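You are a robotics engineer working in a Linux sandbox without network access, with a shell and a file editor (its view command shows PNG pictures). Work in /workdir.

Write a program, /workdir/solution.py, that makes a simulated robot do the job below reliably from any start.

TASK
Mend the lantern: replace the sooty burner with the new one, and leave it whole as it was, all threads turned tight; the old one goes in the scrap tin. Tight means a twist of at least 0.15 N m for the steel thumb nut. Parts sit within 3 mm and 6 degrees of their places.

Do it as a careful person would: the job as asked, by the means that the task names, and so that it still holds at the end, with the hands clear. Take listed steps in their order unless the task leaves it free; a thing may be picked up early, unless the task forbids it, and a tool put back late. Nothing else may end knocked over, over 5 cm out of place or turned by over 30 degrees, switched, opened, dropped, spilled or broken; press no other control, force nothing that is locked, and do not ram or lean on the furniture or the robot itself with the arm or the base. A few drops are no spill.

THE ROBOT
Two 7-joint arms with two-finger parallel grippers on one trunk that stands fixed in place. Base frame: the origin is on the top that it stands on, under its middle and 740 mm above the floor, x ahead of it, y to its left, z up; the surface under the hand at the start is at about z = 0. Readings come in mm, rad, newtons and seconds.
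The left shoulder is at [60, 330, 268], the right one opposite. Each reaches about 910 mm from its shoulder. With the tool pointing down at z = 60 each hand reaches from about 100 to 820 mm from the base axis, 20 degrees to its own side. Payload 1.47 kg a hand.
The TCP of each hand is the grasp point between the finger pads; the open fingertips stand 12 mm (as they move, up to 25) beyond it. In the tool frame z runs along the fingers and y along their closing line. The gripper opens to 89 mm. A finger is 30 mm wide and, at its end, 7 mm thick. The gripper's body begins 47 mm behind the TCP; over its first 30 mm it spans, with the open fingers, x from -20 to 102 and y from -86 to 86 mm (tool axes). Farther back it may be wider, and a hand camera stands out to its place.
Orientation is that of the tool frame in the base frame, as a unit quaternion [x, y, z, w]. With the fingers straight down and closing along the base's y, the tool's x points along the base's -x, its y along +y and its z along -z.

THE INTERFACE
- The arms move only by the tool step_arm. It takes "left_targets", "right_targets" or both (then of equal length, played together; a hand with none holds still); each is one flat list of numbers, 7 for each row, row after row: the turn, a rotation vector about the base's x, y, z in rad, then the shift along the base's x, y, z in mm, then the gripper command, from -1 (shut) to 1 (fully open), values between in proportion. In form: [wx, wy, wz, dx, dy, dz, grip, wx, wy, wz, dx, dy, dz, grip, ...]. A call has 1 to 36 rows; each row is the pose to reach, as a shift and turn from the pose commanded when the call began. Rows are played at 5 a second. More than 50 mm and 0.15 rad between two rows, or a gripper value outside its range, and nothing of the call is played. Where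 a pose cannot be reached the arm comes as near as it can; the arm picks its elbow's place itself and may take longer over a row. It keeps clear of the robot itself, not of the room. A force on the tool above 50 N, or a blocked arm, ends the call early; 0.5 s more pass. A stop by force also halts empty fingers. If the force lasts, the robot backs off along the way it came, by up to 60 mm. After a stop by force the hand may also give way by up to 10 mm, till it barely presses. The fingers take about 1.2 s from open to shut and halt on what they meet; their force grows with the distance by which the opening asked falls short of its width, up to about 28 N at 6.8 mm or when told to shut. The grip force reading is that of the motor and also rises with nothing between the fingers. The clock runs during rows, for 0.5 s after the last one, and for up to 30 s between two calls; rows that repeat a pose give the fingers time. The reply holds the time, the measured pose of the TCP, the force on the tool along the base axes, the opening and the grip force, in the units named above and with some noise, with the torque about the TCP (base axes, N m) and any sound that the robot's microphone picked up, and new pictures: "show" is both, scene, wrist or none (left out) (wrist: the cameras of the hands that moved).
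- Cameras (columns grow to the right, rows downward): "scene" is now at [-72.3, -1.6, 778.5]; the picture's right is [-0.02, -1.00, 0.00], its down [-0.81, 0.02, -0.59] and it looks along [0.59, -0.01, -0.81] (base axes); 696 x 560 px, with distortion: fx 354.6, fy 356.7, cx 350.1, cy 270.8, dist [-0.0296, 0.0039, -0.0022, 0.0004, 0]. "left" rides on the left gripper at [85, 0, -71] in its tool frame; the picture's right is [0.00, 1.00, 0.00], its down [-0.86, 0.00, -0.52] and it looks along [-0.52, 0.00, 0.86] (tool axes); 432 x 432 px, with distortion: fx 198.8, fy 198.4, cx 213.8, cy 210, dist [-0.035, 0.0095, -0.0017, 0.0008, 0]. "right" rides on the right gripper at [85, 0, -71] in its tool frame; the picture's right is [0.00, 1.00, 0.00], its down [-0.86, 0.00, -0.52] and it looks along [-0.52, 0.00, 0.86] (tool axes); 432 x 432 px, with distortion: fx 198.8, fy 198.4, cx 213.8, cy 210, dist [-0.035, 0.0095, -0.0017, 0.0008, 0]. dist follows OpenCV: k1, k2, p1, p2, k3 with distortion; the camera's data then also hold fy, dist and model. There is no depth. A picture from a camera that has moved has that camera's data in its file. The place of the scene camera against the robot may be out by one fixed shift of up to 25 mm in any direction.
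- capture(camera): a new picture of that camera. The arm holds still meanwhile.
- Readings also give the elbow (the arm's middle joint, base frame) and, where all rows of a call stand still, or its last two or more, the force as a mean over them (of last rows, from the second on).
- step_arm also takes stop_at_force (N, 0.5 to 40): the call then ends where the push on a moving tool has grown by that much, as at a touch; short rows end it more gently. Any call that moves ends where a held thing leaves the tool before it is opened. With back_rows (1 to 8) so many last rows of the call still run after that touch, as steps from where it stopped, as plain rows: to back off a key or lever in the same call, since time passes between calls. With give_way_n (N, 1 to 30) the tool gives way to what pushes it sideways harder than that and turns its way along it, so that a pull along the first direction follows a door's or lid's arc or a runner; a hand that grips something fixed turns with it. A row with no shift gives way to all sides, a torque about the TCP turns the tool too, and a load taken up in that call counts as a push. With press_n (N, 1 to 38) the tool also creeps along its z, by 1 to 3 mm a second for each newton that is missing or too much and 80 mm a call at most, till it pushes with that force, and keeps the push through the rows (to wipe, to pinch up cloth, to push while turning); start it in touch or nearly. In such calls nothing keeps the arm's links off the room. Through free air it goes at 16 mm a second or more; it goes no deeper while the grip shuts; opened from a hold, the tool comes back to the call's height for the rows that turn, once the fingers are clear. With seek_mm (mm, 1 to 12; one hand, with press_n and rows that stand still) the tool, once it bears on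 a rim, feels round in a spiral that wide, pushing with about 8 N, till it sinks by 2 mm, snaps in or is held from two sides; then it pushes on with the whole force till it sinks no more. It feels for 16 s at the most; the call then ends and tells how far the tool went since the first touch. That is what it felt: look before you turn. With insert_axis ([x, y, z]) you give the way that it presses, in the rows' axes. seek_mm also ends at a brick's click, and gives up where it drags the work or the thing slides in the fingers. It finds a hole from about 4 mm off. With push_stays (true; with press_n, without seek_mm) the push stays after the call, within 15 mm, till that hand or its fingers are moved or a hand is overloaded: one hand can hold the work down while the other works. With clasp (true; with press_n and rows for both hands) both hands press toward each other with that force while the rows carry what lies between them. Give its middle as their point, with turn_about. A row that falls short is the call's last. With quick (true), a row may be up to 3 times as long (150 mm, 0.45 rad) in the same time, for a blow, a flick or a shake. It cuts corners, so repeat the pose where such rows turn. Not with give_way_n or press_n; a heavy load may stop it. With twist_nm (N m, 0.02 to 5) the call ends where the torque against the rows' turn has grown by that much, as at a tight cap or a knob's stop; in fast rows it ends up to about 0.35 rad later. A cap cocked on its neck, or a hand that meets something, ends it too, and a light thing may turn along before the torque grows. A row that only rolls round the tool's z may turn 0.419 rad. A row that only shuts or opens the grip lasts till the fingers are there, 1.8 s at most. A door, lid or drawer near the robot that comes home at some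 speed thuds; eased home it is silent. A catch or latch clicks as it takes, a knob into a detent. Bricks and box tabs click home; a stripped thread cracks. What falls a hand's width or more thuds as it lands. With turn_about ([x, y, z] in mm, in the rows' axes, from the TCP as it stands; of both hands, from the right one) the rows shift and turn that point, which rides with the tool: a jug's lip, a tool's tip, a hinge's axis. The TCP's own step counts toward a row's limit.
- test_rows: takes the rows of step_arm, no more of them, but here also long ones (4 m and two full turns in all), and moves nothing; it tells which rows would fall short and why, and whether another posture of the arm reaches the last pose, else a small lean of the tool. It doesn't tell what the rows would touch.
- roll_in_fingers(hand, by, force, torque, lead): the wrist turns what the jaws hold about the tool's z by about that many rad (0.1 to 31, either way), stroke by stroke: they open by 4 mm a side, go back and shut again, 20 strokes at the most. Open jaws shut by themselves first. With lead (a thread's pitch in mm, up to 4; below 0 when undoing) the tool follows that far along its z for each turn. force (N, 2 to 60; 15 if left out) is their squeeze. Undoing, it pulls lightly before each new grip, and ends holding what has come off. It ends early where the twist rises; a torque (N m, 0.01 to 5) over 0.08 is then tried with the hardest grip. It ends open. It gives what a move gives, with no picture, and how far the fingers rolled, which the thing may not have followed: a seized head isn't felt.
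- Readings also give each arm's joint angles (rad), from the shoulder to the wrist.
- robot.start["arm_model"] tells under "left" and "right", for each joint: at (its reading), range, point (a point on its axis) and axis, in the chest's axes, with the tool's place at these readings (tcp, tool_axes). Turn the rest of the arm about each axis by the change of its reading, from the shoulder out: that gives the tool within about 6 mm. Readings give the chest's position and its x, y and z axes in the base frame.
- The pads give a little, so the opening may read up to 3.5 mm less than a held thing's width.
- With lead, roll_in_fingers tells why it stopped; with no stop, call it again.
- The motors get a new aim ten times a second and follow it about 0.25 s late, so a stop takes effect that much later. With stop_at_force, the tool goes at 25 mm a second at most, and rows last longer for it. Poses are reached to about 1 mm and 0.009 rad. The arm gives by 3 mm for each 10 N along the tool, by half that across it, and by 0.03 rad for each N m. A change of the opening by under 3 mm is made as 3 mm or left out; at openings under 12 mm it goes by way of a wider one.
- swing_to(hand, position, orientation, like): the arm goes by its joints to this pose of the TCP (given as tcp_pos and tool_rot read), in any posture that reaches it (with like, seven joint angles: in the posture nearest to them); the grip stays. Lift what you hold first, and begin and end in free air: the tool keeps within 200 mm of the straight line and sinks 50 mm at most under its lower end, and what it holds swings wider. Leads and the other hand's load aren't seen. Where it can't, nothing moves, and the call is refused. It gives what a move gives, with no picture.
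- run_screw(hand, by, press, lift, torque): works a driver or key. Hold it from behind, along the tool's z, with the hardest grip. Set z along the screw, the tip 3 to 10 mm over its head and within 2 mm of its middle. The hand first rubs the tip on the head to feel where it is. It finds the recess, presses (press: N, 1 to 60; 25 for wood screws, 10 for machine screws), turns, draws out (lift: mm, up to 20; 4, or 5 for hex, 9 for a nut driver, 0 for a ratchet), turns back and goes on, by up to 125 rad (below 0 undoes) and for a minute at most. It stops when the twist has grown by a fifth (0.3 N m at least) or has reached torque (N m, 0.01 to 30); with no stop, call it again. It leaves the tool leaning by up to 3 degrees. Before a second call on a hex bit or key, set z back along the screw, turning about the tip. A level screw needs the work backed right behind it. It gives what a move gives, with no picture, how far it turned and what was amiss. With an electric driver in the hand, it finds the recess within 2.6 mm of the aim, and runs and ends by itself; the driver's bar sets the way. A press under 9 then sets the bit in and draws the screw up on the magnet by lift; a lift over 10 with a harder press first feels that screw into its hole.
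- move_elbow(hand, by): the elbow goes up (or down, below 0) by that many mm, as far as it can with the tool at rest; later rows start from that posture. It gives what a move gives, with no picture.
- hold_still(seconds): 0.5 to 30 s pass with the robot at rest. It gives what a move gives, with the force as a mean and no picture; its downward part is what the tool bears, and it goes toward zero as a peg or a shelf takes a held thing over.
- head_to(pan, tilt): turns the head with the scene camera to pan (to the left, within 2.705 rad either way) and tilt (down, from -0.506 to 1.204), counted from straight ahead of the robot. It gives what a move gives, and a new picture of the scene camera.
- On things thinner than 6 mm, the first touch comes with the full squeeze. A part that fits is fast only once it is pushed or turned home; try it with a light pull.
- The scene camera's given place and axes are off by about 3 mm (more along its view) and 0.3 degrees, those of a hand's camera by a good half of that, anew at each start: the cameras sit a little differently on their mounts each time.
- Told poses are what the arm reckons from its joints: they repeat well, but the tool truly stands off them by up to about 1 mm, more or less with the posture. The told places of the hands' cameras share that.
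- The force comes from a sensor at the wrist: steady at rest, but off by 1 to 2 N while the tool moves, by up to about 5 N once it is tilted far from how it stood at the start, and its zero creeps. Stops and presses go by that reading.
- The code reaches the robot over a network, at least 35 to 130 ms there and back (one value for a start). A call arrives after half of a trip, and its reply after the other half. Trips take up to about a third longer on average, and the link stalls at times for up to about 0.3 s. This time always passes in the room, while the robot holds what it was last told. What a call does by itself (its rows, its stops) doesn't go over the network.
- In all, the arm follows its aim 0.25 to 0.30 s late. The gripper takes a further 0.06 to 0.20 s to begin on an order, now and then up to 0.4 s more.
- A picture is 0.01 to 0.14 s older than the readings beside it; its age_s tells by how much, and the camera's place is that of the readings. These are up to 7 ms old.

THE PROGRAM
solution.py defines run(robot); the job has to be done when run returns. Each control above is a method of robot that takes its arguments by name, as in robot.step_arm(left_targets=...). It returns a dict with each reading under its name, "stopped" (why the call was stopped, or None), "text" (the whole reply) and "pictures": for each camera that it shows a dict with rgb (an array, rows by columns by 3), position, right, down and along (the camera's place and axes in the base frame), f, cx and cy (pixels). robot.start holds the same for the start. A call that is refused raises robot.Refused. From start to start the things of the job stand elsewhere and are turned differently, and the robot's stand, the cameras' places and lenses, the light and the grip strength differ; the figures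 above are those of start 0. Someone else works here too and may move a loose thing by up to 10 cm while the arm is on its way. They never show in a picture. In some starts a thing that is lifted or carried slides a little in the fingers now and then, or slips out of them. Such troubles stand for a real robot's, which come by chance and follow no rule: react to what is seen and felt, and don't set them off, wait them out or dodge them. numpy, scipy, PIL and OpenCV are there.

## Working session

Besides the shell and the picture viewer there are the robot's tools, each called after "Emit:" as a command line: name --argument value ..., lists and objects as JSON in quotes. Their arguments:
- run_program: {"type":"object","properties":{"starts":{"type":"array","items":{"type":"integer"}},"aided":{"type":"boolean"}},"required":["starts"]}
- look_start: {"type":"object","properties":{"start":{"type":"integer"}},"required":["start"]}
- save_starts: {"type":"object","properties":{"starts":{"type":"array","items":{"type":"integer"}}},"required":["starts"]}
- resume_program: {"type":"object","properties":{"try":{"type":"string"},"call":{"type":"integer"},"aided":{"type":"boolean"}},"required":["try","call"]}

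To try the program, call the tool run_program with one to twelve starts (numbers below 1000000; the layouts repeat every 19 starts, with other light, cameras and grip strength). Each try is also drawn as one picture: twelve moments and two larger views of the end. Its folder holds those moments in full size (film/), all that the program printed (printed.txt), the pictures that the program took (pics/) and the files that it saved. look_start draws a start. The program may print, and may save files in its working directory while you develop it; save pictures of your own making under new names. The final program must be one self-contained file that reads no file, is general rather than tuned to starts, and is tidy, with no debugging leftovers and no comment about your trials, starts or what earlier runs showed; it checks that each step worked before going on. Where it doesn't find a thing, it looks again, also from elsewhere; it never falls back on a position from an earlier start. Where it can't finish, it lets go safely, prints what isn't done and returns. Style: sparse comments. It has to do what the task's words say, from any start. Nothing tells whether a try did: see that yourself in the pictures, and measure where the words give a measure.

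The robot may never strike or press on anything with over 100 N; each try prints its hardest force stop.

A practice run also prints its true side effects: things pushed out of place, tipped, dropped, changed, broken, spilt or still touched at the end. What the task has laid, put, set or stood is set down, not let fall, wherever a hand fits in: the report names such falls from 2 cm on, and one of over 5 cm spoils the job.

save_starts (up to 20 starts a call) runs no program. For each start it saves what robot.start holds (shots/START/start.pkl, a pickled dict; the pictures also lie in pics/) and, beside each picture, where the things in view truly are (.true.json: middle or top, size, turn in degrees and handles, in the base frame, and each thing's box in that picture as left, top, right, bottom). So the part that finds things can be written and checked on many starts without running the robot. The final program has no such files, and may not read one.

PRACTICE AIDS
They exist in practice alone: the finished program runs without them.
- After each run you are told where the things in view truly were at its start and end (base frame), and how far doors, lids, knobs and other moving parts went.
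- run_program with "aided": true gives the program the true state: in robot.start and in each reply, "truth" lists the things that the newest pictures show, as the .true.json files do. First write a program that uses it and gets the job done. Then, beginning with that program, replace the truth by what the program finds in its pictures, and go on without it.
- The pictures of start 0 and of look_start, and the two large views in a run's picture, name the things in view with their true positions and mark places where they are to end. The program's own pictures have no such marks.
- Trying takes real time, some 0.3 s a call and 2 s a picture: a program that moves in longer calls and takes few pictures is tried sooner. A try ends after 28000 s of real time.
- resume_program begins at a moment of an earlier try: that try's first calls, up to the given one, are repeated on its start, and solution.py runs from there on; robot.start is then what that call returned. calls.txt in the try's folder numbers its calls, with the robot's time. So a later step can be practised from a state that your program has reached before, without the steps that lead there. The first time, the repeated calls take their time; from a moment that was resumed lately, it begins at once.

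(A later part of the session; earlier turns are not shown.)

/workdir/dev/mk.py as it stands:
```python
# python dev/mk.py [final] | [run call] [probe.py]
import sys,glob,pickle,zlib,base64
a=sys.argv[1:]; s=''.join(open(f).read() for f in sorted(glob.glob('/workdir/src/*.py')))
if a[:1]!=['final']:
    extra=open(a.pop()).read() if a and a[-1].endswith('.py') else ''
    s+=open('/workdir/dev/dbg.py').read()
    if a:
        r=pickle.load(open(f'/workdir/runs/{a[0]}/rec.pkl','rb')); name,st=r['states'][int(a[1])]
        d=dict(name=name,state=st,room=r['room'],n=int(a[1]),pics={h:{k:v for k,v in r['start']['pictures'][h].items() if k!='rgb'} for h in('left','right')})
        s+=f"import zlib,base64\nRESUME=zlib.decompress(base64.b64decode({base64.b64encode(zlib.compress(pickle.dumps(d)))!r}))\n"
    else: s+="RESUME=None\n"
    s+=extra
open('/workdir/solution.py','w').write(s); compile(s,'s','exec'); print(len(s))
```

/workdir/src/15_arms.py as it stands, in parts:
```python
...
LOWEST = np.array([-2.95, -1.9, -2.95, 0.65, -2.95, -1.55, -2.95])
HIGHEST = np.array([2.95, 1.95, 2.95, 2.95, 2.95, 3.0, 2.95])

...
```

Emit:
run_program --starts '[0]' --aided true

```text
start 0: the program ran to its end; ended at 54 s after 46 calls; force stops 0; side effects: none; picture: runs/026_start0/film.png
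truly, at the start (base frame, mm): lantern base middle [647.0, 75.0, 84.0], turned -151.0 degrees; new burner middle [400.0, -20.0, 21.0], turned 110.0 degrees; lantern globe middle [647.0, 75.0, 100.0], turned -151.0 degrees; lantern hood middle [647.0, 75.0, 178.0], turned -151.0 degrees; steel thumb nut middle [693.0, 100.0, 163.0], turned -151.0 degrees; steel thumb nut middle [602.0, 50.0, 163.0], turned -151.0 degrees; sooty burner middle [644.0, 80.0, 57.0], turned -151.0 degrees; lan scrap top [268.0, 45.0, 4.0], turned -172.0 degrees; scrap tin middle [268.0, 45.0, 14.0], turned -172.0 degrees
truly, at the end (base frame, mm): lantern base middle [647.0, 75.0, 84.0], turned -151.0 degrees; new burner middle [400.0, -20.0, 21.0], turned 110.0 degrees; lantern globe middle [647.0, 75.0, 100.0], turned -151.0 degrees; lantern hood middle [647.0, 75.0, 178.0], turned -151.0 degrees; steel thumb nut middle [693.0, 100.0, 163.0], turned -151.0 degrees; steel thumb nut middle [602.0, 50.0, 163.0], turned -151.0 degrees; sooty burner middle [644.0, 80.0, 57.0], turned -151.0 degrees; lan scrap top [268.0, 45.0, 4.0], turned -172.0 degrees; scrap tin middle [268.0, 45.0, 14.0], turned -172.0 degrees
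[24] 270 30 2.96 every row is in reach
[24] 270 53 2.95 every row is in reach
[24] 270 100 2.9 every row is in reach
[24] 255 30 3.01 every row is in reach
[24] 255 53 3.0 every row is in reach
[24] 255 100 2.95 every row is in reach
[24] 240 30 3.06 every row is in reach
[24] 240 53 3.05 every row is in reach
[24] 240 100 3.0 every row is in reach
[24] 225 30 3.11 every row is in reach
[24] 225 53 3.1 every row is in reach
[24] 225 100 3.04 every row is in reach
[24] 215 30 3.14 every row is in reach
[24] 215 53 3.13 every row is in reach
[24] 215 100 3.07 every row is in reach
[24] 205 30 3.18 every row is in reach
[24] 205 53 3.16 every row is in reach
[24] 205 100 3.1 every row is in reach
[25] 260 [ 2.000e-03 -3.460e-01 -2.000e-03  2.979e+00  2.000e-03  5.130e-01
 -2.000e-03] (318.9 -329.4 53.0 y0.1 t179.6)
[26] 245 [ 0.00e+00 -4.14e-01 -2.00e-03  3.03e+00  0.00e+00  5.29e-01 -3.00e-03] (304.1 -329.8 53.3 y0.1 t179.8)
[27] 230 [ 0.000e+00 -4.820e-01 -2.000e-03  3.077e+00  0.000e+00  5.500e-01
 -3.000e-03] (289.7 -329.8 52.9 y0.1 t179.8)
[28] 220 [ 0.000e+00 -5.410e-01 -2.000e-03  3.112e+00  0.000e+00  5.740e-01
 -3.000e-03] (279.3 -329.9 53.2 y0.1 t179.8)
```

```bash
cd /workdir && sed -i 's/HIGHEST = np.array(\[2.95, 1.95, 2.95, 2.95,/HIGHEST = np.array([2.95, 1.95, 2.95, 3.1,/' src/15_arms.py && (python dev/fake.py 12 & python dev/fake.py 4; wait) | cut -c1-200; python dev/mk.py
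```

```text
4 lan:r fir:r sec:r hoo:r glo:r soo:r new:r glo:r hoo:r fir:r sec:r lan:r The lantern is mended.
    calls 460 pics 45 t 755 cpu 25 [-8.  4.  0.]
12 fir:r sec:r hoo:r glo:r soo:r soo:l new:r glo:r hoo:r fir:r sec:r The lantern is mended.
    calls 468 pics 44 t 775 cpu 28 [  3.  -1. -16.]
84703
```

Emit:
run_program --starts '[191,192,194,195,196,197,198,199,200,202,203,204]' --aided true

```text
start 191: the program ran to its end; ended at 1004 s after 544 calls; force stops 0; side effects: none; picture: runs/027_start191/film.png
truly, at the start (base frame, mm): lantern base middle [330.0, 72.0, 84.0], turned -134.0 degrees; new burner middle [128.0, 25.0, 21.0], turned -80.0 degrees; lantern globe middle [330.0, 72.0, 100.0], turned -134.0 degrees; lantern hood middle [330.0, 72.0, 178.0], turned -134.0 degrees; steel thumb nut middle [366.0, 110.0, 163.0], turned -134.0 degrees; steel thumb nut middle [294.0, 35.0, 163.0], turned -134.0 degrees; sooty burner middle [325.0, 77.0, 57.0], turned -134.0 degrees; lan scrap top [66.0, -136.0, 4.0], turned -148.0 degrees; lantern leaflet middle [608.0, 4.0, 133.0], turned -138.0 degrees
truly, at the end (base frame, mm): lantern base middle [329.0, 74.0, 84.0], turned -136.0 degrees; new burner middle [325.0, 79.0, 57.0], turned -134.0 degrees; lantern globe middle [330.0, 75.0, 100.0], turned -136.0 degrees; lantern hood middle [329.0, 75.0, 178.0], turned -136.0 degrees; steel thumb nut middle [367.0, 110.0, 163.0], turned -81.0 degrees; steel thumb nut middle [292.0, 38.0, 163.0], turned -127.0 degrees; sooty burner middle [66.0, -135.0, 25.0], turned 166.0 degrees; lan scrap top [66.0, -136.0, 4.0], turned -148.0 degrees
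[544] The lantern is mended.

start 192: the program ran to its end; ended at 1005 s after 545 calls; force stops 0; side effects: none; picture: runs/027_start192/film.png
truly, at the start (base frame, mm): lantern base middle [684.0, 32.0, 84.0], turned -131.0 degrees; new burner middle [445.0, -33.0, 21.0], turned -134.0 degrees; lantern globe middle [684.0, 32.0, 100.0], turned -131.0 degrees; lantern hood middle [684.0, 32.0, 178.0], turned -131.0 degrees; steel thumb nut middle [718.0, 72.0, 163.0], turned -131.0 degrees; steel thumb nut middle [650.0, -7.0, 163.0], turned -131.0 degrees; sooty burner middle [679.0, 36.0, 57.0], turned -131.0 degrees; lan scrap top [297.0, 103.0, 4.0], turned 149.0 degrees; scrap tin middle [297.0, 103.0, 14.0], turned 149.0 degrees
truly, at the end (base frame, mm): lantern base middle [686.0, 31.0, 84.0], turned -131.0 degrees; new burner middle [682.0, 36.0, 57.0], turned -131.0 degrees; lantern globe middle [687.0, 32.0, 100.0], turned -127.0 degrees; lantern hood middle [686.0, 33.0, 178.0], turned -132.0 degrees; steel thumb nut middle [720.0, 71.0, 163.0], turned -119.0 degrees; steel thumb nut middle [652.0, -8.0, 163.0], turned -120.0 degrees; sooty burner middle [298.0, 105.0, 25.0], turned 149.0 degrees; lan scrap top [297.0, 103.0, 4.0], turned 149.0 degrees; lantern leaflet middle [752.0, -297.0, 133.0], turned 168.0 degrees
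[545] The lantern is mended.

start 194: the program ran to its end; ended at 965 s after 547 calls; force stops 0; side effects: none; picture: runs/027_start194/film.png
truly, at the start (base frame, mm): lantern base middle [170.0, 116.0, 84.0], turned -90.0 degrees; new burner middle [132.0, -17.0, 21.0], turned -7.0 degrees; lantern globe middle [170.0, 116.0, 100.0], turned -90.0 degrees; lantern hood middle [170.0, 116.0, 178.0], turned -90.0 degrees; steel thumb nut middle [171.0, 168.0, 163.0], turned -90.0 degrees; steel thumb nut middle [170.0, 64.0, 163.0], turned -90.0 degrees; sooty burner middle [164.0, 116.0, 57.0], turned -90.0 degrees; lan scrap top [315.0, -247.0, 4.0], turned -98.0 degrees; lantern leaflet middle [514.0, 283.0, 133.0], turned -97.0 degrees; scrap tin middle [315.0, -247.0, 14.0], turned -98.0 degrees
truly, at the end (base frame, mm): lantern base middle [171.0, 117.0, 84.0], turned -93.0 degrees; new burner middle [165.0, 116.0, 57.0], turned -94.0 degrees; lantern globe middle [171.0, 115.0, 100.0], turned -93.0 degrees; lantern hood middle [172.0, 116.0, 178.0], turned 87.0 degrees; steel thumb nut middle [173.0, 168.0, 163.0], turned -81.0 degrees; steel thumb nut middle [168.0, 65.0, 163.0], turned -80.0 degrees; sooty burner middle [315.0, -246.0, 25.0], turned 172.0 degrees; lan scrap top [315.0, -247.0, 4.0], turned -98.0 degrees; lantern leaflet middle [514.0, 283.0, 133.0], turned -97.0 degrees
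[301] While trying to fit the globe: the globe is not where it was
[333] While trying to fit the hood: the hood is not where it was
[547] The lantern is mended.

start 195: the program ran to its end; ended at 1103 s after 626 calls; force stops 0; side effects: none; picture: runs/027_start195/film.png
truly, at the start (base frame, mm): lantern base middle [191.0, 173.0, 84.0], turned -104.0 degrees; new burner middle [373.0, -96.0, 21.0], turned 145.0 degrees; lantern globe middle [191.0, 173.0, 100.0], turned -104.0 degrees; lantern hood middle [191.0, 173.0, 178.0], turned -104.0 degrees; steel thumb nut middle [204.0, 224.0, 163.0], turned -104.0 degrees; steel thumb nut middle [179.0, 123.0, 163.0], turned -104.0 degrees; sooty burner middle [185.0, 175.0, 57.0], turned -104.0 degrees; lan scrap top [218.0, -68.0, 4.0], turned -69.0 degrees; lantern leaflet middle [525.0, 372.0, 133.0], turned -99.0 degrees; scrap tin middle [218.0, -68.0, 14.0], turned -69.0 degrees
truly, at the end (base frame, mm): lantern base middle [190.0, 174.0, 84.0], turned -104.0 degrees; new burner middle [183.0, 176.0, 57.0], turned -105.0 degrees; lantern globe middle [189.0, 175.0, 100.0], turned -104.0 degrees; lantern hood middle [190.0, 175.0, 178.0], turned -104.0 degrees; steel thumb nut middle [203.0, 225.0, 163.0], turned -94.0 degrees; steel thumb nut middle [177.0, 124.0, 163.0], turned -93.0 degrees; sooty burner middle [217.0, -67.0, 25.0], turned -160.0 degrees; lan scrap top [218.0, -68.0, 4.0], turned -69.0 degrees; lantern leaflet middle [525.0, 372.0, 133.0], turned -99.0 degrees
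[626] The lantern is mended.

start 196: the program ran to its end; ended at 1030 s after 568 calls; force stops 0; side effects: none; picture: runs/027_start196/film.png
truly, at the start (base frame, mm): lantern base middle [100.0, 151.0, 84.0], turned -124.0 degrees; new burner middle [386.0, -63.0, 21.0], turned 87.0 degrees; lantern globe middle [100.0, 151.0, 100.0], turned -124.0 degrees; lantern hood middle [100.0, 151.0, 178.0], turned -124.0 degrees; steel thumb nut middle [129.0, 194.0, 163.0], turned -124.0 degrees; steel thumb nut middle [71.0, 108.0, 163.0], turned -124.0 degrees; sooty burner middle [95.0, 155.0, 57.0], turned -124.0 degrees; lan scrap top [218.0, -80.0, 4.0], turned -67.0 degrees; lantern leaflet middle [447.0, 440.0, 133.0], turned -89.0 degrees; scrap tin middle [218.0, -80.0, 14.0], turned -67.0 degrees
truly, at the end (base frame, mm): lantern base middle [99.0, 150.0, 84.0], turned -125.0 degrees; new burner middle [94.0, 154.0, 57.0], turned -126.0 degrees; lantern globe middle [99.0, 151.0, 100.0], turned -125.0 degrees; lantern hood middle [99.0, 150.0, 178.0], turned -125.0 degrees; steel thumb nut middle [129.0, 193.0, 163.0], turned -114.0 degrees; steel thumb nut middle [69.0, 108.0, 163.0], turned -68.0 degrees; sooty burner middle [217.0, -80.0, 25.0], turned -158.0 degrees; lan scrap top [218.0, -80.0, 4.0], turned -67.0 degrees
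[568] The lantern is mended.

start 197: the program ran to its end; ended at 1023 s after 559 calls; force stops 0; side effects: none; picture: runs/027_start197/film.png
truly, at the start (base frame, mm): lantern base middle [620.0, -7.0, 84.0], turned -158.0 degrees; new burner middle [569.0, 137.0, 21.0], turned 82.0 degrees; lantern globe middle [620.0, -7.0, 100.0], turned -158.0 degrees; lantern hood middle [620.0, -7.0, 178.0], turned -158.0 degrees; steel thumb nut middle [668.0, 13.0, 163.0], turned -158.0 degrees; steel thumb nut middle [572.0, -26.0, 163.0], turned -158.0 degrees; sooty burner middle [617.0, -1.0, 57.0], turned -158.0 degrees; lan scrap top [401.0, 13.0, 4.0], turned 12.0 degrees; scrap tin middle [401.0, 13.0, 14.0], turned 12.0 degrees
truly, at the end (base frame, mm): lantern base middle [619.0, -5.0, 84.0], turned -159.0 degrees; new burner middle [617.0, 1.0, 57.0], turned -158.0 degrees; lantern globe middle [619.0, -5.0, 100.0], turned -158.0 degrees; lantern hood middle [620.0, -4.0, 178.0], turned -159.0 degrees; steel thumb nut middle [667.0, 14.0, 163.0], turned -149.0 degrees; steel thumb nut middle [570.0, -24.0, 163.0], turned -102.0 degrees; sooty burner middle [403.0, 13.0, 25.0], turned 11.0 degrees; lan scrap top [401.0, 13.0, 4.0], turned 12.0 degrees; scrap tin middle [401.0, 13.0, 14.0], turned 12.0 degrees
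[554] While trying to stand the lantern where it stood: the lantern did not arrive
[559] The lantern is mended.

start 198: the program ran to its end; ended at 589 s after 345 calls; force stops 0; side effects: lan burner is still touched; picture: runs/027_start198/film.png
truly, at the start (base frame, mm): lantern base middle [234.0, 402.0, 84.0], turned -111.0 degrees; new burner middle [222.0, 235.0, 21.0], turned -176.0 degrees; lantern globe middle [234.0, 402.0, 100.0], turned -111.0 degrees; lantern hood middle [234.0, 402.0, 178.0], turned -111.0 degrees; steel thumb nut middle [253.0, 450.0, 163.0], turned -111.0 degrees; steel thumb nut middle [215.0, 354.0, 163.0], turned -111.0 degrees; sooty burner middle [228.0, 404.0, 57.0], turned -111.0 degrees; lan scrap top [34.0, 141.0, 4.0], turned -146.0 degrees
truly, at the end (base frame, mm): lantern base middle [238.0, 615.0, 84.0], turned -110.0 degrees; new burner middle [222.0, 235.0, 89.0], turned -176.0 degrees; lantern globe middle [205.0, 791.0, 50.0], turned -110.0 degrees; lantern hood middle [-5.0, 616.0, 34.0], turned -111.0 degrees; steel thumb nut middle [100.0, 721.0, 8.0], turned -88.0 degrees; sooty burner middle [35.0, 140.0, 25.0], turned 35.0 degrees; lan scrap top [34.0, 141.0, 4.0], turned -146.0 degrees; scrap tin middle [34.0, 141.0, 14.0], turned -146.0 degrees; lantern leaflet middle [511.0, 419.0, 133.0], turned -87.0 degrees
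[334] While trying to fit the new burner: it found no way there; nothing moved
[335] While trying to fit the new burner: it found no way there; nothing moved
[336] While trying to fit the new burner: it found no way there; nothing moved
[337] While trying to fit the new burner: it found no way there; nothing moved
[338] While trying to fit the new burner: it found no way there; nothing moved
[339] While trying to fit the new burner: it found no way there; nothing moved
[340] While trying to let go safely: it found no way there; nothing moved
[341] While trying to let go safely: it found no way there; nothing moved
[342] While trying to let go safely: it found no way there; nothing moved
[343] While trying to let go safely: it found no way there; nothing moved
[344] While trying to let go safely: it found no way there; nothing moved
[345] While trying to let go safely: it found no way there; nothing moved
[345] Not done: fit the new burner; fit the globe; fit the hood; fit the first thumb nut; fit the second thumb nut; stand the lantern where it stood; move the hands clear

start 199: the program ran to its end; ended at 1019 s after 570 calls; force stops 0; side effects: none; picture: runs/027_start199/film.png
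truly, at the start (base frame, mm): lantern base middle [250.0, 345.0, 84.0], turned -43.0 degrees; new burner middle [232.0, 142.0, 21.0], turned 87.0 degrees; lantern globe middle [250.0, 345.0, 100.0], turned -43.0 degrees; lantern hood middle [250.0, 345.0, 178.0], turned -43.0 degrees; steel thumb nut middle [212.0, 381.0, 163.0], turned -43.0 degrees; steel thumb nut middle [288.0, 310.0, 163.0], turned -43.0 degrees; sooty burner middle [245.0, 341.0, 57.0], turned -43.0 degrees; lan scrap top [157.0, -8.0, 4.0], turned -147.0 degrees; scrap tin middle [157.0, -8.0, 14.0], turned -147.0 degrees; lantern leaflet middle [552.0, 357.0, 133.0], turned -94.0 degrees
truly, at the end (base frame, mm): lantern base middle [247.0, 345.0, 84.0], turned -44.0 degrees; new burner middle [242.0, 340.0, 57.0], turned -44.0 degrees; lantern globe middle [246.0, 345.0, 100.0], turned -44.0 degrees; lantern hood middle [246.0, 345.0, 178.0], turned -44.0 degrees; steel thumb nut middle [210.0, 381.0, 163.0], turned -32.0 degrees; steel thumb nut middle [284.0, 309.0, 163.0], turned -49.0 degrees; sooty burner middle [156.0, -6.0, 25.0], turned -147.0 degrees; lan scrap top [157.0, -8.0, 4.0], turned -147.0 degrees; lantern leaflet middle [552.0, 357.0, 133.0], turned -94.0 degrees
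[565] While trying to stand the lantern where it stood: the lantern did not arrive
[570] The lantern is mended.

start 200: the program ran to its end; ended at 999 s after 560 calls; force stops 0; side effects: none; picture: runs/027_start200/film.png
truly, at the start (base frame, mm): lantern base middle [356.0, 72.0, 84.0], turned -168.0 degrees; new burner middle [215.0, 160.0, 21.0], turned 82.0 degrees; lantern globe middle [356.0, 72.0, 100.0], turned -168.0 degrees; lantern hood middle [356.0, 72.0, 178.0], turned -168.0 degrees; steel thumb nut middle [407.0, 82.0, 163.0], turned -168.0 degrees; steel thumb nut middle [305.0, 62.0, 163.0], turned -168.0 degrees; sooty burner middle [355.0, 78.0, 57.0], turned -168.0 degrees; lan scrap top [169.0, -47.0, 4.0], turned -113.0 degrees; scrap tin middle [169.0, -47.0, 14.0], turned -113.0 degrees
truly, at the end (base frame, mm): lantern base middle [354.0, 72.0, 84.0], turned -169.0 degrees; new burner middle [353.0, 79.0, 57.0], turned -167.0 degrees; lantern globe middle [354.0, 73.0, 100.0], turned -169.0 degrees; lantern hood middle [354.0, 73.0, 178.0], turned -169.0 degrees; steel thumb nut middle [405.0, 82.0, 163.0], turned -157.0 degrees; steel thumb nut middle [303.0, 62.0, 163.0], turned -157.0 degrees; sooty burner middle [169.0, -45.0, 25.0], turned 159.0 degrees; lan scrap top [169.0, -47.0, 4.0], turned -113.0 degrees
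[560] The lantern is mended.

start 202: the program ran to its end; ended at 1052 s after 546 calls; force stops 0; side effects: none; picture: runs/027_start202/film.png
truly, at the start (base frame, mm): lantern base middle [291.0, 74.0, 84.0], turned -139.0 degrees; new burner middle [140.0, 188.0, 21.0], turned -114.0 degrees; lantern globe middle [291.0, 74.0, 100.0], turned -139.0 degrees; lantern hood middle [291.0, 74.0, 178.0], turned -139.0 degrees; steel thumb nut middle [330.0, 108.0, 163.0], turned -139.0 degrees; steel thumb nut middle [252.0, 40.0, 163.0], turned -139.0 degrees; sooty burner middle [287.0, 79.0, 57.0], turned -139.0 degrees; lan scrap top [95.0, -116.0, 4.0], turned -170.0 degrees; lantern leaflet middle [599.0, 292.0, 133.0], turned -145.0 degrees
truly, at the end (base frame, mm): lantern base middle [287.0, 74.0, 84.0], turned -141.0 degrees; new burner middle [283.0, 79.0, 57.0], turned -141.0 degrees; lantern globe middle [287.0, 74.0, 100.0], turned -142.0 degrees; lantern hood middle [287.0, 75.0, 178.0], turned -141.0 degrees; steel thumb nut middle [328.0, 106.0, 163.0], turned 1.0 degrees; steel thumb nut middle [247.0, 41.0, 163.0], turned -85.0 degrees; sooty burner middle [96.0, -116.0, 25.0], turned 144.0 degrees; lan scrap top [95.0, -116.0, 4.0], turned -170.0 degrees; lantern leaflet middle [599.0, 292.0, 133.0], turned -145.0 degrees
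[288] While trying to fit the new burner: there is no free way for the right arm
[288] While trying to fit the new burner: there is no free way for the right arm
[288] While trying to fit the new burner: there is no free way for the right arm
[546] The lantern is mended.

start 203: the program ran to its end; ended at 992 s after 602 calls; force stops 0; side effects: none; picture: runs/027_start203/film.png
truly, at the start (base frame, mm): lantern base middle [110.0, 185.0, 84.0], turned -88.0 degrees; new burner middle [199.0, 44.0, 21.0], turned -164.0 degrees; lantern globe middle [110.0, 185.0, 100.0], turned -88.0 degrees; lantern hood middle [110.0, 185.0, 178.0], turned -88.0 degrees; steel thumb nut middle [109.0, 237.0, 163.0], turned -88.0 degrees; steel thumb nut middle [112.0, 133.0, 163.0], turned -88.0 degrees; sooty burner middle [104.0, 184.0, 57.0], turned -88.0 degrees; lan scrap top [377.0, -139.0, 4.0], turned -53.0 degrees; lantern leaflet middle [467.0, 521.0, 133.0], turned -80.0 degrees; scrap tin middle [377.0, -139.0, 14.0], turned -53.0 degrees
truly, at the end (base frame, mm): lantern base middle [104.0, 165.0, 84.0], turned -86.0 degrees; new burner middle [98.0, 164.0, 57.0], turned -86.0 degrees; lantern globe middle [104.0, 165.0, 100.0], turned -86.0 degrees; lantern hood middle [104.0, 166.0, 178.0], turned -85.0 degrees; steel thumb nut middle [100.0, 217.0, 164.0], turned -18.0 degrees; steel thumb nut middle [108.0, 113.0, 163.0], turned -74.0 degrees; sooty burner middle [378.0, -138.0, 25.0], turned -142.0 degrees; lan scrap top [377.0, -139.0, 4.0], turned -53.0 degrees; lantern leaflet middle [467.0, 521.0, 133.0], turned -80.0 degrees
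[461] While trying to fit the second thumb nut: the second thumb nut slipped out of the fingers
[488] While trying to fit the second thumb nut: the second thumb nut does not go into its seat
[517] While trying to fit the second thumb nut: the left hand met something
[582] While trying to fit the second thumb nut: the fingers did not close on the second thumb nut
[602] The lantern is mended.

start 204: the program ran to its end; ended at 1054 s after 595 calls; force stops 0; side effects: none; picture: runs/027_start204/film.png
truly, at the start (base frame, mm): lantern base middle [600.0, -11.0, 84.0], turned -166.0 degrees; new burner middle [400.0, 50.0, 21.0], turned 64.0 degrees; lantern globe middle [600.0, -11.0, 100.0], turned -166.0 degrees; lantern hood middle [600.0, -11.0, 178.0], turned -166.0 degrees; steel thumb nut middle [650.0, 2.0, 163.0], turned -166.0 degrees; steel thumb nut middle [550.0, -24.0, 163.0], turned -166.0 degrees; sooty burner middle [599.0, -5.0, 57.0], turned -166.0 degrees; lan scrap top [392.0, -108.0, 4.0], turned -177.0 degrees; scrap tin middle [392.0, -108.0, 14.0], turned -177.0 degrees
truly, at the end (base frame, mm): lantern base middle [599.0, -11.0, 84.0], turned -165.0 degrees; new burner middle [400.0, 50.0, 21.0], turned 64.0 degrees; lantern globe middle [346.0, 230.0, 50.0], turned -165.0 degrees; lantern hood middle [240.0, 89.0, 34.0], turned -165.0 degrees; steel thumb nut middle [486.0, 160.0, 8.0], turned -143.0 degrees; steel thumb nut middle [590.0, 160.0, 8.0], turned -143.0 degrees; sooty burner middle [601.0, -4.0, 57.0], turned 160.0 degrees; lan scrap top [392.0, -108.0, 4.0], turned -177.0 degrees; scrap tin middle [392.0, -108.0, 14.0], turned -177.0 degrees
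[198] While trying to take off the second thumb nut: the second thumb nut slipped out of the fingers
[258] While trying to put the sooty burner in the scrap tin: the sooty burner slipped out of the fingers
[292] While trying to put the sooty burner in the scrap tin: it found no way there; nothing moved
[322] While trying to put the sooty burner in the scrap tin: it found no way there; nothing moved
[353] While trying to put the sooty burner in the scrap tin: it found no way there; nothing moved
[383] While trying to put the sooty burner in the scrap tin: it found no way there; nothing moved
[413] While trying to put the sooty burner in the scrap tin: it found no way there; nothing moved
[443] While trying to let go safely: it found no way there; nothing moved
[473] While trying to let go safely: it found no way there; nothing moved
[503] While trying to let go safely: it found no way there; nothing moved
[533] While trying to let go safely: it found no way there; nothing moved
[563] While trying to let go safely: it found no way there; nothing moved
[595] While trying to let go safely: it found no way there; nothing moved
[595] Not done: put the sooty burner in the scrap tin; fit the new burner; fit the globe; fit the hood; fit the first thumb nut; fit the second thumb nut; stand the lantern where it stood; move the hands clear
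```

```bash
cd /workdir
grep -h WRENCH runs/027_*/log.txt | awk '{printf "%s:%.2f ",$5,$6} NR%4==0{print ""}'; echo; grep -B9 "WRENCH.* -1" runs/027_start199/log.txt | cut -c1-125;  for f in runs/027_*; do echo -n "$f: "; awk '/^STEP/{if(n)printf "%d ",n; n=0} /GRIP/{n++} END{print ""}' $f/log.txt; done
```

```text
1:0.09 1:0.05 -1:0.23 -1:0.24 
1:0.10 1:0.09 -1:0.26 -1:0.24 
1:0.11 1:0.11 -1:0.22 -1:0.02 
-1:0.24 1:0.10 1:0.09 -1:0.21 
-1:0.27 1:0.10 1:0.12 -1:0.21 
-1:0.20 1:0.10 1:0.09 -1:0.22 
-1:0.23 1:0.10 1:0.10 1:0.12 
1:0.10 -1:0.22 -1:0.25 1:0.11 
1:0.12 -1:0.22 -1:0.22 1:0.09 
1:0.09 -1:0.22 -1:0.23 1:0.11 
1:0.12 -1:0.21 1:0.10 1:0.11 

436 784.1 step_ l targets=1 -> [312.7, 544.0, 185.4] y-176.4 F [-0.3, 0.1, 0.4] T -0.02 w 28.8  
437 785.4 hold_ l seconds=0.8 -> [312.7, 544.0, 185.4] y-176.4 F [-0.3, -0.1, 0.3] T -0.02 w 28.8  
438 787.0 step_ l targets=3 -> [312.9, 544.1, 186.4] y168.4 F [0.0, -0.4, 1.1] T -0.02 w 22.4  
439 787.8 step_ l targets=1 -> [312.9, 544.1, 186.4] y168.4 F [-0.7, -0.8, 2.7] T -0.04 w 22.4  
440 788.6 step_ l targets=1 -> [313.1, 544.1, 186.4] y165.6 F [-1.4, -1.6, 4.7] T 0.09 w 22.4  
441 789.4 step_ l targets=1 -> [313.2, 544.1, 186.4] y162.8 F [-1.6, -1.4, 4.9] T 0.14 w 22.4  
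442 790.2 step_ l targets=1 -> [313.2, 544.1, 186.3] y160.0 F [-1.3, -1.3, 4.6] T 0.17 w 22.0  
443 791.0 step_ l targets=1 -> [313.3, 544.1, 186.3] y156.7 F [-1.5, -1.4, 5.0] T 0.21 w 22.0  
444 791.8 step_ l targets=1 -> [313.3, 544.1, 186.3] y153.9 F [-1.2, -1.7, 4.9] T 0.2 w 22.4  
  WRENCH first thumb nut -1 0.22
--
538 972.6 step_ l targets=1 -> [236.0, 614.8, 186.1] y-177.6 F [-0.2, 0.0, 0.0] T -0.02 w 28.4  
539 974.0 hold_ l seconds=0.8 -> [236.0, 614.8, 186.1] y-177.6 F [-0.1, 0.1, 0.1] T -0.03 w 28.4  
540 975.8 step_ l targets=3 -> [235.8, 614.8, 187.4] y-177.5 F [-0.5, -1.1, 0.5] T 0.01 w 22.4  
541 976.6 step_ l targets=1 -> [235.8, 614.9, 187.4] y-177.5 F [-0.8, -1.0, 2.3] T 0.0 w 22.4  
542 977.4 step_ l targets=1 -> [235.8, 614.9, 187.4] y179.5 F [-1.1, -2.1, 4.5] T 0.09 w 22.4  
543 978.2 step_ l targets=1 -> [235.8, 615.0, 187.4] y176.7 F [-1.1, -2.2, 4.5] T 0.11 w 22.4  
544 979.0 step_ l targets=1 -> [235.8, 615.3, 187.1] y173.7 F [-0.7, -1.4, 4.5] T 0.15 w 22.4  
545 979.8 step_ l targets=1 -> [235.8, 615.7, 187.1] y170.8 F [-1.1, -1.5, 4.3] T 0.22 w 22.4  
546 980.6 step_ l targets=1 -> [236.4, 616.0, 187.1] y167.8 F [0.0, 0.1, 4.2] T 0.23 w 22.4  
  WRENCH second thumb nut -1 0.25
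runs/027_start191: 1 1 1 1 1 2 2 2 3 3 
runs/027_start192: 1 1 1 1 1 2 2 2 3 2 
runs/027_start194: 1 1 1 1 1 2 2 2 2 4 
runs/027_start195: 1 1 1 1 1 2 2 2 20 3 
runs/027_start196: 1 1 1 1 1 2 2 2 5 2 
runs/027_start197: 1 1 1 1 1 3 2 2 5 2 
runs/027_start198: 1 1 1 1 2 
runs/027_start199: 1 1 1 1 1 2 2 2 2 7 
runs/027_start200: 1 1 1 1 1 2 2 3 13 4 
runs/027_start202: 1 1 1 1 1 2 2 2 3 4 
runs/027_start203: 1 1 1 1 1 3 2 3 3 16 
runs/027_start204: 1 1 1 1 
```

```bash
cd /workdir && sed -n '/STEP fit the second/,$p' runs/027_start203/log.txt | grep -v -E "capture|swing|targets=(6|4 wist)" | cut -c1-175 | head -130
```

```text
STEP fit the second thumb nut call 452 t 798.8 cpu 28
454 801.5 step_ l targets=1 -> [556.4, 124.4, 77.6] y-43.4 F [0.0, 0.3, 0.1] T -0.01 w 31.6  
  CONFIRM second thumb nut  (556.4 124.5 0.0 y-88.2 t0.0) q0.92[0.1, 0.4, 0.0] err(0.4 -0.5 0.0 y0) truetilt 0
456 802.5 step_ l targets=1 -> [556.3, 124.4, 77.6] y-43.4 F [-0.2, 0.2, 0.2] T -0.01 w 31.6  
457 805.0 step_ l targets=10 t_force=4 -> [556.7, 123.9, 30.4] y-43.4 F [0.2, 0.2, 0.2] T -0.01 w 31.6  
458 806.2 step_ l targets=1 -> [555.9, 124.4, 30.1] y-43.4 F [0.1, 0.1, -0.1] T 0.0 w 22.0  
459 807.9 step_ l targets=5 t_force=4 -> [555.9, 124.2, 39.5] y-43.4 F [0.0, 0.2, -0.5] T 0.0 w 22.0  
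460 809.1 step_ l targets=3 -> [556.1, 124.6, 64.0] y-43.4 F [0.0, 0.1, -0.3] T -0.01 w 22.0  
461 810.3 step_ l targets=4 -> [555.9, 124.4, 97.8] y-43.4 F [0.2, 0.2, 0.0] T -0.01 w 0.0  stopped in row 4 (left hand): the held thing left the tool; the commanded pose is n
PRINT While trying to fit the second thumb nut: the second thumb nut slipped out of the fingers
463 814.1 step_ l targets=1 -> [530.5, 139.7, 290.2] y-30.1 F [0.0, 0.3, 0.1] T 0.0 w 0.0  
464 816.1 step_ l targets=1 -> [530.5, 139.7, 290.2] y-30.1 F [0.1, 0.1, 0.0] T 0.0 w 88.8  
  FIND second thumb nut True (585.1 156.9 -0.0 y-88.2 t0.0) q0.94[0.1, 1.1, -0.0] q0.94[0.1, 0.1, -0.0] q0.25[0.4, -0.2, 0.0] q0.49[-0.5, -0.5, -0.0] err(0.1 -1.1 -0.0 y0) tru
467 818.5 step_ l targets=1 -> [584.7, 157.1, 78.0] y-43.1 F [0.0, 0.3, 0.2] T 0.0 w 88.8  
468 820.1 step_ l targets=1 -> [584.7, 157.1, 78.0] y-43.1 F [-0.1, 0.3, 0.1] T 0.0 w 32.0  
  CONFIRM second thumb nut  (586.0 156.8 0.0 y-88.2 t0.0) q0.60[0.2, 1.0, 0.0] err(1.0 -1.2 0.0 y0) truetilt 180
470 821.0 step_ l targets=1 -> [585.6, 156.5, 78.1] y-43.1 F [-0.1, 0.3, 0.0] T 0.01 w 32.0  
471 823.6 step_ l targets=10 t_force=4 -> [586.7, 157.2, 30.0] y-43.1 F [0.1, 0.3, 0.2] T 0.0 w 32.0  
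472 825.0 step_ l targets=1 -> [586.6, 157.3, 29.9] y-43.1 F [-0.1, 0.4, 0.1] T 0.0 w 24.0  
473 826.6 step_ l targets=5 t_force=4 -> [585.9, 157.3, 39.3] y-43.1 F [-0.1, 0.1, -0.5] T 0.0 w 24.0  
474 827.8 step_ l targets=3 -> [586.2, 157.0, 63.9] y-43.1 F [-0.1, 0.2, -0.1] T 0.0 w 24.0  
475 829.2 step_ l targets=4 -> [585.9, 157.3, 98.1] y-43.1 F [-0.1, 0.0, -0.4] T -0.01 w 24.0  
478 835.2 step_ l targets=1 -> [377.7, 173.6, 255.6] y-41.1 F [-0.1, 0.3, -0.3] T 0.0 w 24.0  
  GRIP second thumb nut (376.8 174.3 225.7 y-86.2 t0.2) q0.68[-1.2, -0.8, 0.0] q0.70[-0.0, -0.8, -1.1] err(0.8 -0.7 -0.3 y0) truetilt 180
  CONFIRM lantern  (380.7 121.3 -0.0 y-87.0 t0.0) q0.87[0.5, -0.4, 0.0] err(-0.3 -0.7 -0.0 y0) truetilt 0
480 836.1 step_ l targets=1 -> [379.8, 172.6, 256.5] y-41.8 F [-0.1, 0.3, -0.3] T 0.0 w 24.0  
481 839.0 step_ l targets=11 t_force=4 -> [380.0, 172.8, 202.0] y-41.7 F [0.1, 1.3, -0.2] T 0.01 w 24.0  
  GRIP second thumb nut (379.1 173.6 172.1 y-86.9 t0.1) q0.62[0.0, -0.1, 0.0] q0.62[-0.0, -0.1, 0.1] err(0.1 -0.4 0.1 y0) truetilt 180
  CONFIRM lantern  (380.7 121.4 -0.0 y-87.1 t0.0) q0.92[-0.1, -0.0, -0.0] err(-0.3 -0.6 -0.0 y-0) truetilt 0
483 839.9 step_ l targets=1 -> [380.1, 173.0, 200.9] y-41.7 F [0.1, 1.0, -0.1] T 0.0 w 24.0  
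484 841.1 step_ l targets=18 t_force=2 -> [379.6, 172.4, 199.0] y-41.8 F [-0.2, 0.4, -0.8] T -0.01 w 24.0  stopped in row 3 (left hand): the force on the tool changed by as mu
485 842.4 step_ l targets=3 -> [380.5, 172.5, 203.5] y-41.7 F [0.2, 2.2, 0.5] T 0.0 w 24.0  
  GRIP second thumb nut (379.3 173.6 173.6 y-86.8 t0.2) q0.63[-0.5, -0.0, 0.0] q0.61[-0.1, -0.0, -0.3] err(0.3 -0.4 -0.4 y0) truetilt 180
  CONFIRM lantern  (380.8 121.7 -0.0 y-87.0 t0.0) q0.91[-0.2, 0.1, 0.0] err(-0.2 -0.3 -0.0 y-0) truetilt 0
487 843.5 step_ l targets=2 -> [379.0, 172.9, 201.2] y-41.8 F [-0.2, 0.5, -0.4] T 0.01 w 24.0  
488 847.7 step_ l targets=18 t_force=2 -> [379.7, 172.9, 187.8] y-41.7 F [0.0, 0.3, -0.3] T 0.0 w 24.0  
PRINT While trying to fit the second thumb nut: the second thumb nut does not go into its seat
489 848.7 step_ l targets=2 -> [379.6, 172.9, 187.6] y-41.7 F [0.0, 0.4, -0.3] T 0.0 w 24.0  
493 856.6 step_ l targets=1 -> [486.9, -16.6, 98.2] y-42.3 F [-0.3, 0.1, -0.4] T -0.01 w 24.0  
  GRIP second thumb nut (485.9 -15.6 68.3 y-87.4 t0.1) q0.61[0.3, 0.0, 0.0] q0.62[0.1, 0.0, 0.1] err(0.9 -0.6 0.3 y0) truetilt 180
495 857.5 step_ l targets=1 -> [487.0, -16.4, 98.2] y-42.3 F [-0.1, 0.1, -0.2] T 0.0 w 24.0  
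496 858.7 step_ l targets=3 -> [487.0, -16.5, 63.3] y-42.3 F [0.0, 0.2, 0.0] T 0.0 w 24.0  
498 862.7 step_ l targets=10 t_force=2 -> [487.2, -16.7, 29.9] y-42.3 F [-0.3, -0.1, 0.2] T 0.0 w 24.0  stopped in row 8 (left hand): the force on the tool changed by as much 
499 863.7 step_ l targets=1 -> [487.2, -16.6, 29.8] y-42.3 F [0.1, 0.1, 0.3] T 0.0 w 31.6  
500 864.9 step_ l targets=3 -> [486.9, -16.4, 50.0] y-42.3 F [0.0, 0.2, 0.0] T -0.01 w 31.6  
501 866.1 step_ l targets=3 -> [487.0, -16.2, 78.5] y-42.3 F [0.2, 0.3, 0.1] T 0.0 w 31.6  
  CONFIRM second thumb nut  (486.6 -16.6 -0.0 y-87.4 t0.0) q0.60[-0.6, 0.4, -0.0] err(0.6 -0.6 -0.0 y0) truetilt 180
504 868.0 step_ l targets=1 -> [486.5, -16.7, 78.0] y-42.3 F [0.0, 0.2, 0.3] T -0.01 w 31.6  
  CONFIRM second thumb nut  (487.1 -16.5 -0.0 y-87.4 t0.0) q0.70[-0.1, 0.5, 0.0] err(1.1 -0.5 -0.0 y0) truetilt 180
506 868.9 step_ l targets=1 -> [486.6, -16.7, 78.1] y-42.3 F [-0.2, 0.4, 0.2] T 0.0 w 31.6  
507 871.5 step_ l targets=10 t_force=4 -> [487.2, -16.4, 30.4] y-42.3 F [0.1, 0.2, 0.4] T 0.0 w 31.6  
508 872.9 step_ l targets=1 -> [487.2, -16.4, 30.5] y-42.3 F [-0.1, 0.1, 0.6] T 0.0 w 24.0  
509 874.5 step_ l targets=5 t_force=4 -> [487.1, -16.1, 39.6] y-42.3 F [-0.1, 0.1, -0.1] T -0.01 w 24.0  
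510 875.7 step_ l targets=3 -> [487.2, -16.0, 64.5] y-42.3 F [-0.2, 0.1, -0.3] T -0.01 w 24.0  
511 877.1 step_ l targets=4 -> [487.3, -16.4, 98.3] y-42.3 F [-0.2, 0.2, -0.3] T -0.01 w 24.0  
514 881.4 step_ l targets=1 -> [377.8, 173.6, 255.8] y-41.9 F [-0.1, 0.2, -0.1] T 0.0 w 24.0  
  GRIP second thumb nut (376.6 174.5 225.3 y-87.1 t0.0) q0.66[-1.5, 0.0, 0.0] q0.67[-0.0, -0.0, -1.4] err(-0.4 -0.5 -0.7 y0) truetilt 180
  CONFIRM lantern  (380.7 121.5 -0.0 y-87.3 t0.0) q0.92[0.2, -0.1, -0.0] err(-0.3 -0.5 -0.0 y-0) truetilt 0
516 882.4 step_ l targets=1 -> [380.2, 171.8, 256.5] y-41.9 F [0.1, 0.1, -0.1] T -0.01 w 24.0  
517 885.5 step_ l targets=11 t_force=4 -> [380.7, 172.6, 204.6] y-41.9 F [0.1, 1.5, 0.1] T -0.01 w 24.0  stopped in row 11 (left hand): the force on the tool changed by as muc
PRINT While trying to fit the second thumb nut: the left hand met something
518 886.5 step_ l targets=2 -> [380.7, 172.4, 204.9] y-41.9 F [0.1, 0.5, 0.1] T 0.0 w 24.0  
519 888.1 step_ l targets=5 -> [377.2, 173.0, 256.3] y-42.5 F [0.1, 0.2, -0.2] T -0.01 w 24.0  
522 892.6 step_ l targets=1 -> [487.0, -16.1, 98.7] y-42.6 F [-0.1, 0.2, -0.2] T 0.0 w 24.0  
  GRIP second thumb nut (486.3 -15.1 68.2 y-87.7 t0.1) q0.55[0.2, -0.4, -0.0] q0.61[0.1, -0.3, -0.0] err(0.3 -0.1 0.2 y0) truetilt 180
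524 893.5 step_ l targets=1 -> [487.0, -16.1, 98.8] y-42.6 F [0.1, 0.2, -0.3] T 0.0 w 24.0  
525 894.7 step_ l targets=3 -> [486.8, -16.1, 64.6] y-42.6 F [0.0, 0.0, 0.0] T -0.01 w 24.0  
527 898.6 step_ l targets=10 t_force=2 -> [486.9, -16.1, 30.5] y-42.6 F [0.3, 0.0, 0.5] T 0.0 w 23.6  stopped in row 8 (left hand): the force on the tool changed by as much as
528 899.6 step_ l targets=1 -> [486.8, -16.1, 30.4] y-42.6 F [-0.1, 0.2, 0.6] T -0.01 w 32.4  
529 900.9 step_ l targets=3 -> [486.7, -16.0, 50.5] y-42.6 F [0.0, 0.3, 0.1] T -0.01 w 32.4  
530 902.0 step_ l targets=3 -> [486.9, -16.1, 78.3] y-42.6 F [0.0, 0.3, 0.2] T 0.0 w 32.4  
  CONFIRM second thumb nut  (487.6 -16.8 0.0 y-87.7 t0.0) q0.62[0.1, -0.1, 0.0] err(1.6 -1.8 0.0 y0) truetilt 180
533 903.9 step_ l targets=1 -> [487.5, -16.8, 78.0] y-42.6 F [0.1, 0.2, 0.1] T 0.0 w 32.4  
  CONFIRM second thumb nut  (487.5 -16.5 0.0 y-87.7 t0.0) q0.53[-0.3, -0.1, 0.0] err(1.5 -1.5 0.0 y0) truetilt 180
535 904.8 step_ l targets=1 -> [487.5, -16.8, 78.1] y-42.6 F [-0.1, 0.3, 0.1] T -0.01 w 32.4  
536 907.4 step_ l targets=10 t_force=4 -> [487.6, -16.6, 29.8] y-42.6 F [-0.2, 0.3, 0.0] T 0.0 w 32.4  
537 908.5 step_ l targets=1 -> [487.6, -16.5, 29.9] y-42.6 F [-0.1, 0.5, 0.4] T 0.0 w 23.6  
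538 910.1 step_ l targets=5 t_force=4 -> [487.3, -16.4, 39.3] y-42.6 F [-0.1, 0.2, -0.2] T -0.01 w 23.6  
539 911.4 step_ l targets=3 -> [487.4, -16.5, 64.2] y-42.6 F [0.0, 0.1, -0.1] T -0.01 w 23.6  
540 912.8 step_ l targets=4 -> [487.1, -15.8, 97.7] y-42.6 F [0.1, 0.2, -0.2] T -0.01 w 23.6  
543 917.1 step_ l targets=1 -> [378.2, 173.3, 256.0] y-42.3 F [0.1, 0.2, -0.1] T -0.01 w 23.6  
  GRIP second thumb nut (378.3 173.5 227.8 y-87.4 t1.1) q0.39[-1.5, -0.1, 0.0] q0.65[-0.1, -0.2, -1.7] err(1.3 -1.5 1.8 y0) truetilt 180
  CONFIRM lantern  (381.0 121.7 -0.0 y-87.4 t0.0) q0.92[-0.2, 0.3, -0.0] err(0.0 -0.3 -0.0 y-0) truetilt 0
545 918.1 step_ l targets=1 -> [380.3, 173.5, 254.7] y-42.3 F [0.0, 0.1, 0.0] T 0.0 w 23.6  
546 920.9 step_ l targets=11 t_force=4 -> [380.0, 172.9, 199.7] y-42.3 F [-0.1, 0.1, -0.1] T 0.0 w 23.6  
  GRIP second thumb nut (379.9 173.4 171.5 y-87.4 t0.1) q0.57[0.2, -0.2, 0.0] q0.57[-0.0, -0.1, 0.8] err(1.9 -1.6 1.5 y0) truetilt 179
  CONFIRM lantern  (380.9 121.9 -0.0 y-87.0 t0.0) q0.92[-0.2, -0.2, 0.0] err(-0.1 -0.1 -0.0 y-0) truetilt 0
548 922.0 step_ l targets=1 -> [378.9, 173.6, 198.9] y-41.8 F [-0.1, -0.1, -0.3] T -0.01 w 23.6  
549 923.8 step_ l targets=18 t_force=2 -> [379.0, 173.4, 197.0] y-41.8 F [0.0, 0.2, 0.6] T 0.0 w 23.6  stopped in row 6 (left hand): the force on the tool changed by as much a
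550 925.0 step_ l targets=3 -> [379.6, 173.0, 200.6] y-41.8 F [-0.2, 0.2, -0.2] T 0.0 w 23.6  
  GRIP second thumb nut (379.4 173.4 172.4 y-87.0 t0.1) q0.60[-0.0, 0.1, 0.0] q0.50[-0.1, 0.2, 0.6] err(1.4 -1.6 2.4 y0) truetilt 179
  CONFIRM lantern  (380.7 121.6 -0.0 y-87.0 t0.0) q0.91[0.3, -0.2, 0.0] err(-0.3 -0.4 -0.0 y-0) truetilt 0
552 926.1 step_ l targets=2 -> [377.8, 172.8, 198.9] y-41.8 F [0.0, -0.1, -0.2] T -0.01 w 23.6  
553 927.7 step_ l targets=18 t_force=2 -> [377.8, 172.8, 196.9] y-41.8 F [0.0, 0.2, 0.3] T 0.0 w 23.6  stopped in row 5 (left hand): the force on the tool changed by as much a
554 928.9 step_ l targets=3 -> [377.8, 173.0, 200.2] y-41.8 F [-0.1, 0.0, -0.3] T 0.0 w 23.6  
  GRIP second thumb nut (377.7 173.3 172.0 y-87.0 t0.1) q0.62[0.2, 0.1, 0.0] q0.60[-0.0, 0.1, 0.5] err(1.7 -1.7 2.0 y0) truetilt 179
  CONFIRM lantern  (380.9 121.7 -0.0 y-87.1 t0.0) q0.90[-0.1, 0.2, 0.0] err(-0.1 -0.3 -0.0 y-0) truetilt 0
556 930.1 step_ l targets=2 -> [378.2, 173.6, 198.6] y-42.1 F [0.0, -0.2, -0.6] T 0.0 w 23.6  
557 931.6 step_ l targets=18 t_force=2 -> [378.3, 174.4, 196.8] y-41.9 F [0.0, 0.0, 0.4] T 0.0 w 23.6  stopped in row 5 (left hand): the force on the tool changed by as much a
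558 932.8 step_ l targets=3 -> [378.0, 174.2, 200.1] y-41.9 F [-0.1, 0.1, -0.2] T -0.01 w 23.6  
  GRIP second thumb nut (378.1 174.8 171.9 y-87.1 t0.1) q0.62[-0.0, -0.3, 0.0] q0.61[-0.0, -0.3, 0.3] err(2.1 -1.2 1.9 y0) truetilt 179
  CONFIRM lantern  (381.0 121.6 -0.0 y-87.0 t0.0) q0.91[0.1, 0.1, -0.0] err(0.0 -0.4 -0.0 y0) truetilt 0
560 934.0 step_ l targets=2 -> [378.5, 171.8, 198.6] y-42.0 F [-0.8, 0.6, -0.4] T -0.03 w 23.6  
561 935.5 step_ l targets=18 t_force=2 -> [378.8, 172.0, 197.5] y-42.0 F [-0.2, 0.2, -0.5] T -0.01 w 23.6  stopped in row 5 (left hand): the force on the tool changed by as mu
562 936.7 step_ l targets=3 -> [378.6, 171.6, 201.1] y-42.0 F [-1.1, 1.7, -0.3] T -0.04 w 23.6  
  GRIP second thumb nut (378.2 172.2 172.9 y-87.1 t0.2) q0.61[-0.2, 0.3, 0.0] q0.62[-0.0, 0.4, -0.1] err(1.2 -1.8 1.9 y0) truetilt 179
  CONFIRM lantern  (380.8 121.5 -0.0 y-87.1 t0.0) q0.91[0.1, -0.2, 0.0] err(-0.2 -0.5 -0.0 y-0) truetilt 0
564 937.9 step_ l targets=2 -> [376.8, 172.9, 198.8] y-41.8 F [0.0, 0.0, -0.2] T 0.0 w 23.6  
565 939.4 step_ l targets=18 t_force=2 -> [376.9, 172.9, 197.0] y-41.8 F [0.0, -0.2, 0.4] T -0.01 w 23.6  stopped in row 5 (left hand): the force on the tool changed by as muc
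566 940.6 step_ l targets=3 -> [376.6, 173.1, 199.9] y-41.8 F [-0.3, 0.3, -0.4] T 0.0 w 23.6  
  GRIP second thumb nut (376.2 173.6 171.7 y-87.0 t0.1) q0.63[-0.0, 0.0, 0.0] q0.63[-0.0, 0.0, 0.2] err(1.2 -1.4 1.7 y0) truetilt 179
  CONFIRM lantern  (380.7 121.6 -0.0 y-87.1 t0.0) q0.92[-0.2, -0.1, 0.0] err(-0.3 -0.4 -0.0 y-0) truetilt 0
568 941.7 step_ l targets=2 -> [377.4, 171.6, 198.5] y-41.8 F [0.1, 0.2, -0.5] T -0.01 w 23.6  
569 943.2 step_ l targets=18 t_force=2 -> [377.6, 171.6, 196.9] y-41.8 F [-0.3, 0.4, 0.4] T 0.0 w 23.6  stopped in row 5 (left hand): the force on the tool changed by as much 
570 944.5 step_ l targets=3 -> [377.3, 171.6, 200.0] y-41.8 F [-0.2, 0.1, -0.6] T -0.01 w 23.6  
  GRIP second thumb nut (376.8 172.4 171.8 y-87.0 t0.1) q0.63[-0.3, -0.1, 0.0] q0.63[-0.1, -0.1, -0.1] err(1.8 -1.6 1.8 y0) truetilt 179
  CONFIRM lantern  (380.7 121.6 -0.0 y-87.0 t0.0) q0.92[0.1, 0.0, -0.0] err(-0.3 -0.4 -0.0 y-0) truetilt 0
572 945.6 step_ l targets=2 -> [380.0, 173.9, 198.4] y-41.8 F [-0.2, 0.1, -0.2] T 0.0 w 23.6  
573 947.1 step_ l targets=18 t_force=2 -> [380.2, 173.7, 196.9] y-41.8 F [-0.2, -0.1, 0.5] T -0.01 w 23.6  stopped in row 5 (left hand): the force on the tool changed by as mu
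574 948.3 step_ l targets=3 -> [380.0, 173.9, 200.0] y-41.8 F [-0.1, 0.0, -0.2] T 0.0 w 23.6  
  GRIP second thumb nut (379.6 174.6 171.8 y-87.0 t0.1) q0.63[0.1, -0.1, 0.0] q0.60[-0.0, -0.1, 0.3] err(1.6 -1.4 1.8 y0) truetilt 179
  CONFIRM lantern  (380.9 121.5 -0.0 y-87.1 t0.0) q0.90[0.0, 0.2, -0.0] err(-0.1 -0.5 -0.0 y-0) truetilt 0
576 949.5 step_ l targets=2 -> [377.3, 174.1, 198.7] y-41.8 F [-0.3, 0.1, -0.3] T -0.01 w 23.6  
577 951.0 step_ l targets=18 t_force=2 -> [377.2, 174.0, 196.8] y-41.8 F [-0.1, 0.0, 0.6] T -0.01 w 23.6  stopped in row 5 (left hand): the force on the tool changed by as muc
578 952.2 step_ l targets=3 -> [377.1, 174.3, 200.3] y-41.8 F [-0.3, 0.1, -0.3] T 0.0 w 23.6  
  GRIP second thumb nut (376.6 174.9 172.1 y-87.0 t0.1) q0.65[-0.0, 0.2, 0.0] q0.64[-0.0, 0.1, 0.1] err(1.6 -1.1 1.1 y0) truetilt 179
  CONFIRM lantern  (380.9 121.6 -0.0 y-87.0 t0.0) q0.91[-0.0, -0.0, 0.0] err(-0.1 -0.4 -0.0 y0) truetilt 0
580 953.6 step_ l targets=3 -> [380.3, 172.1, 198.8] y-42.2 F [-0.2, 0.1, -0.3] T 0.0 w 23.6  
581 956.9 step_ l targets=18 t_force=2 -> [379.9, 172.4, 190.2] y-42.2 F [-0.4, 0.2, 0.0] T 0.01 w 23.6  stopped in row 14 (left hand): the force on the tool changed by as muc
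582 958.7 step_ l targets=3 -> [380.5, 171.6, 192.7] y-42.1 F [-0.6, -1.7, 0.7] T 0.01 w 12.8  
```

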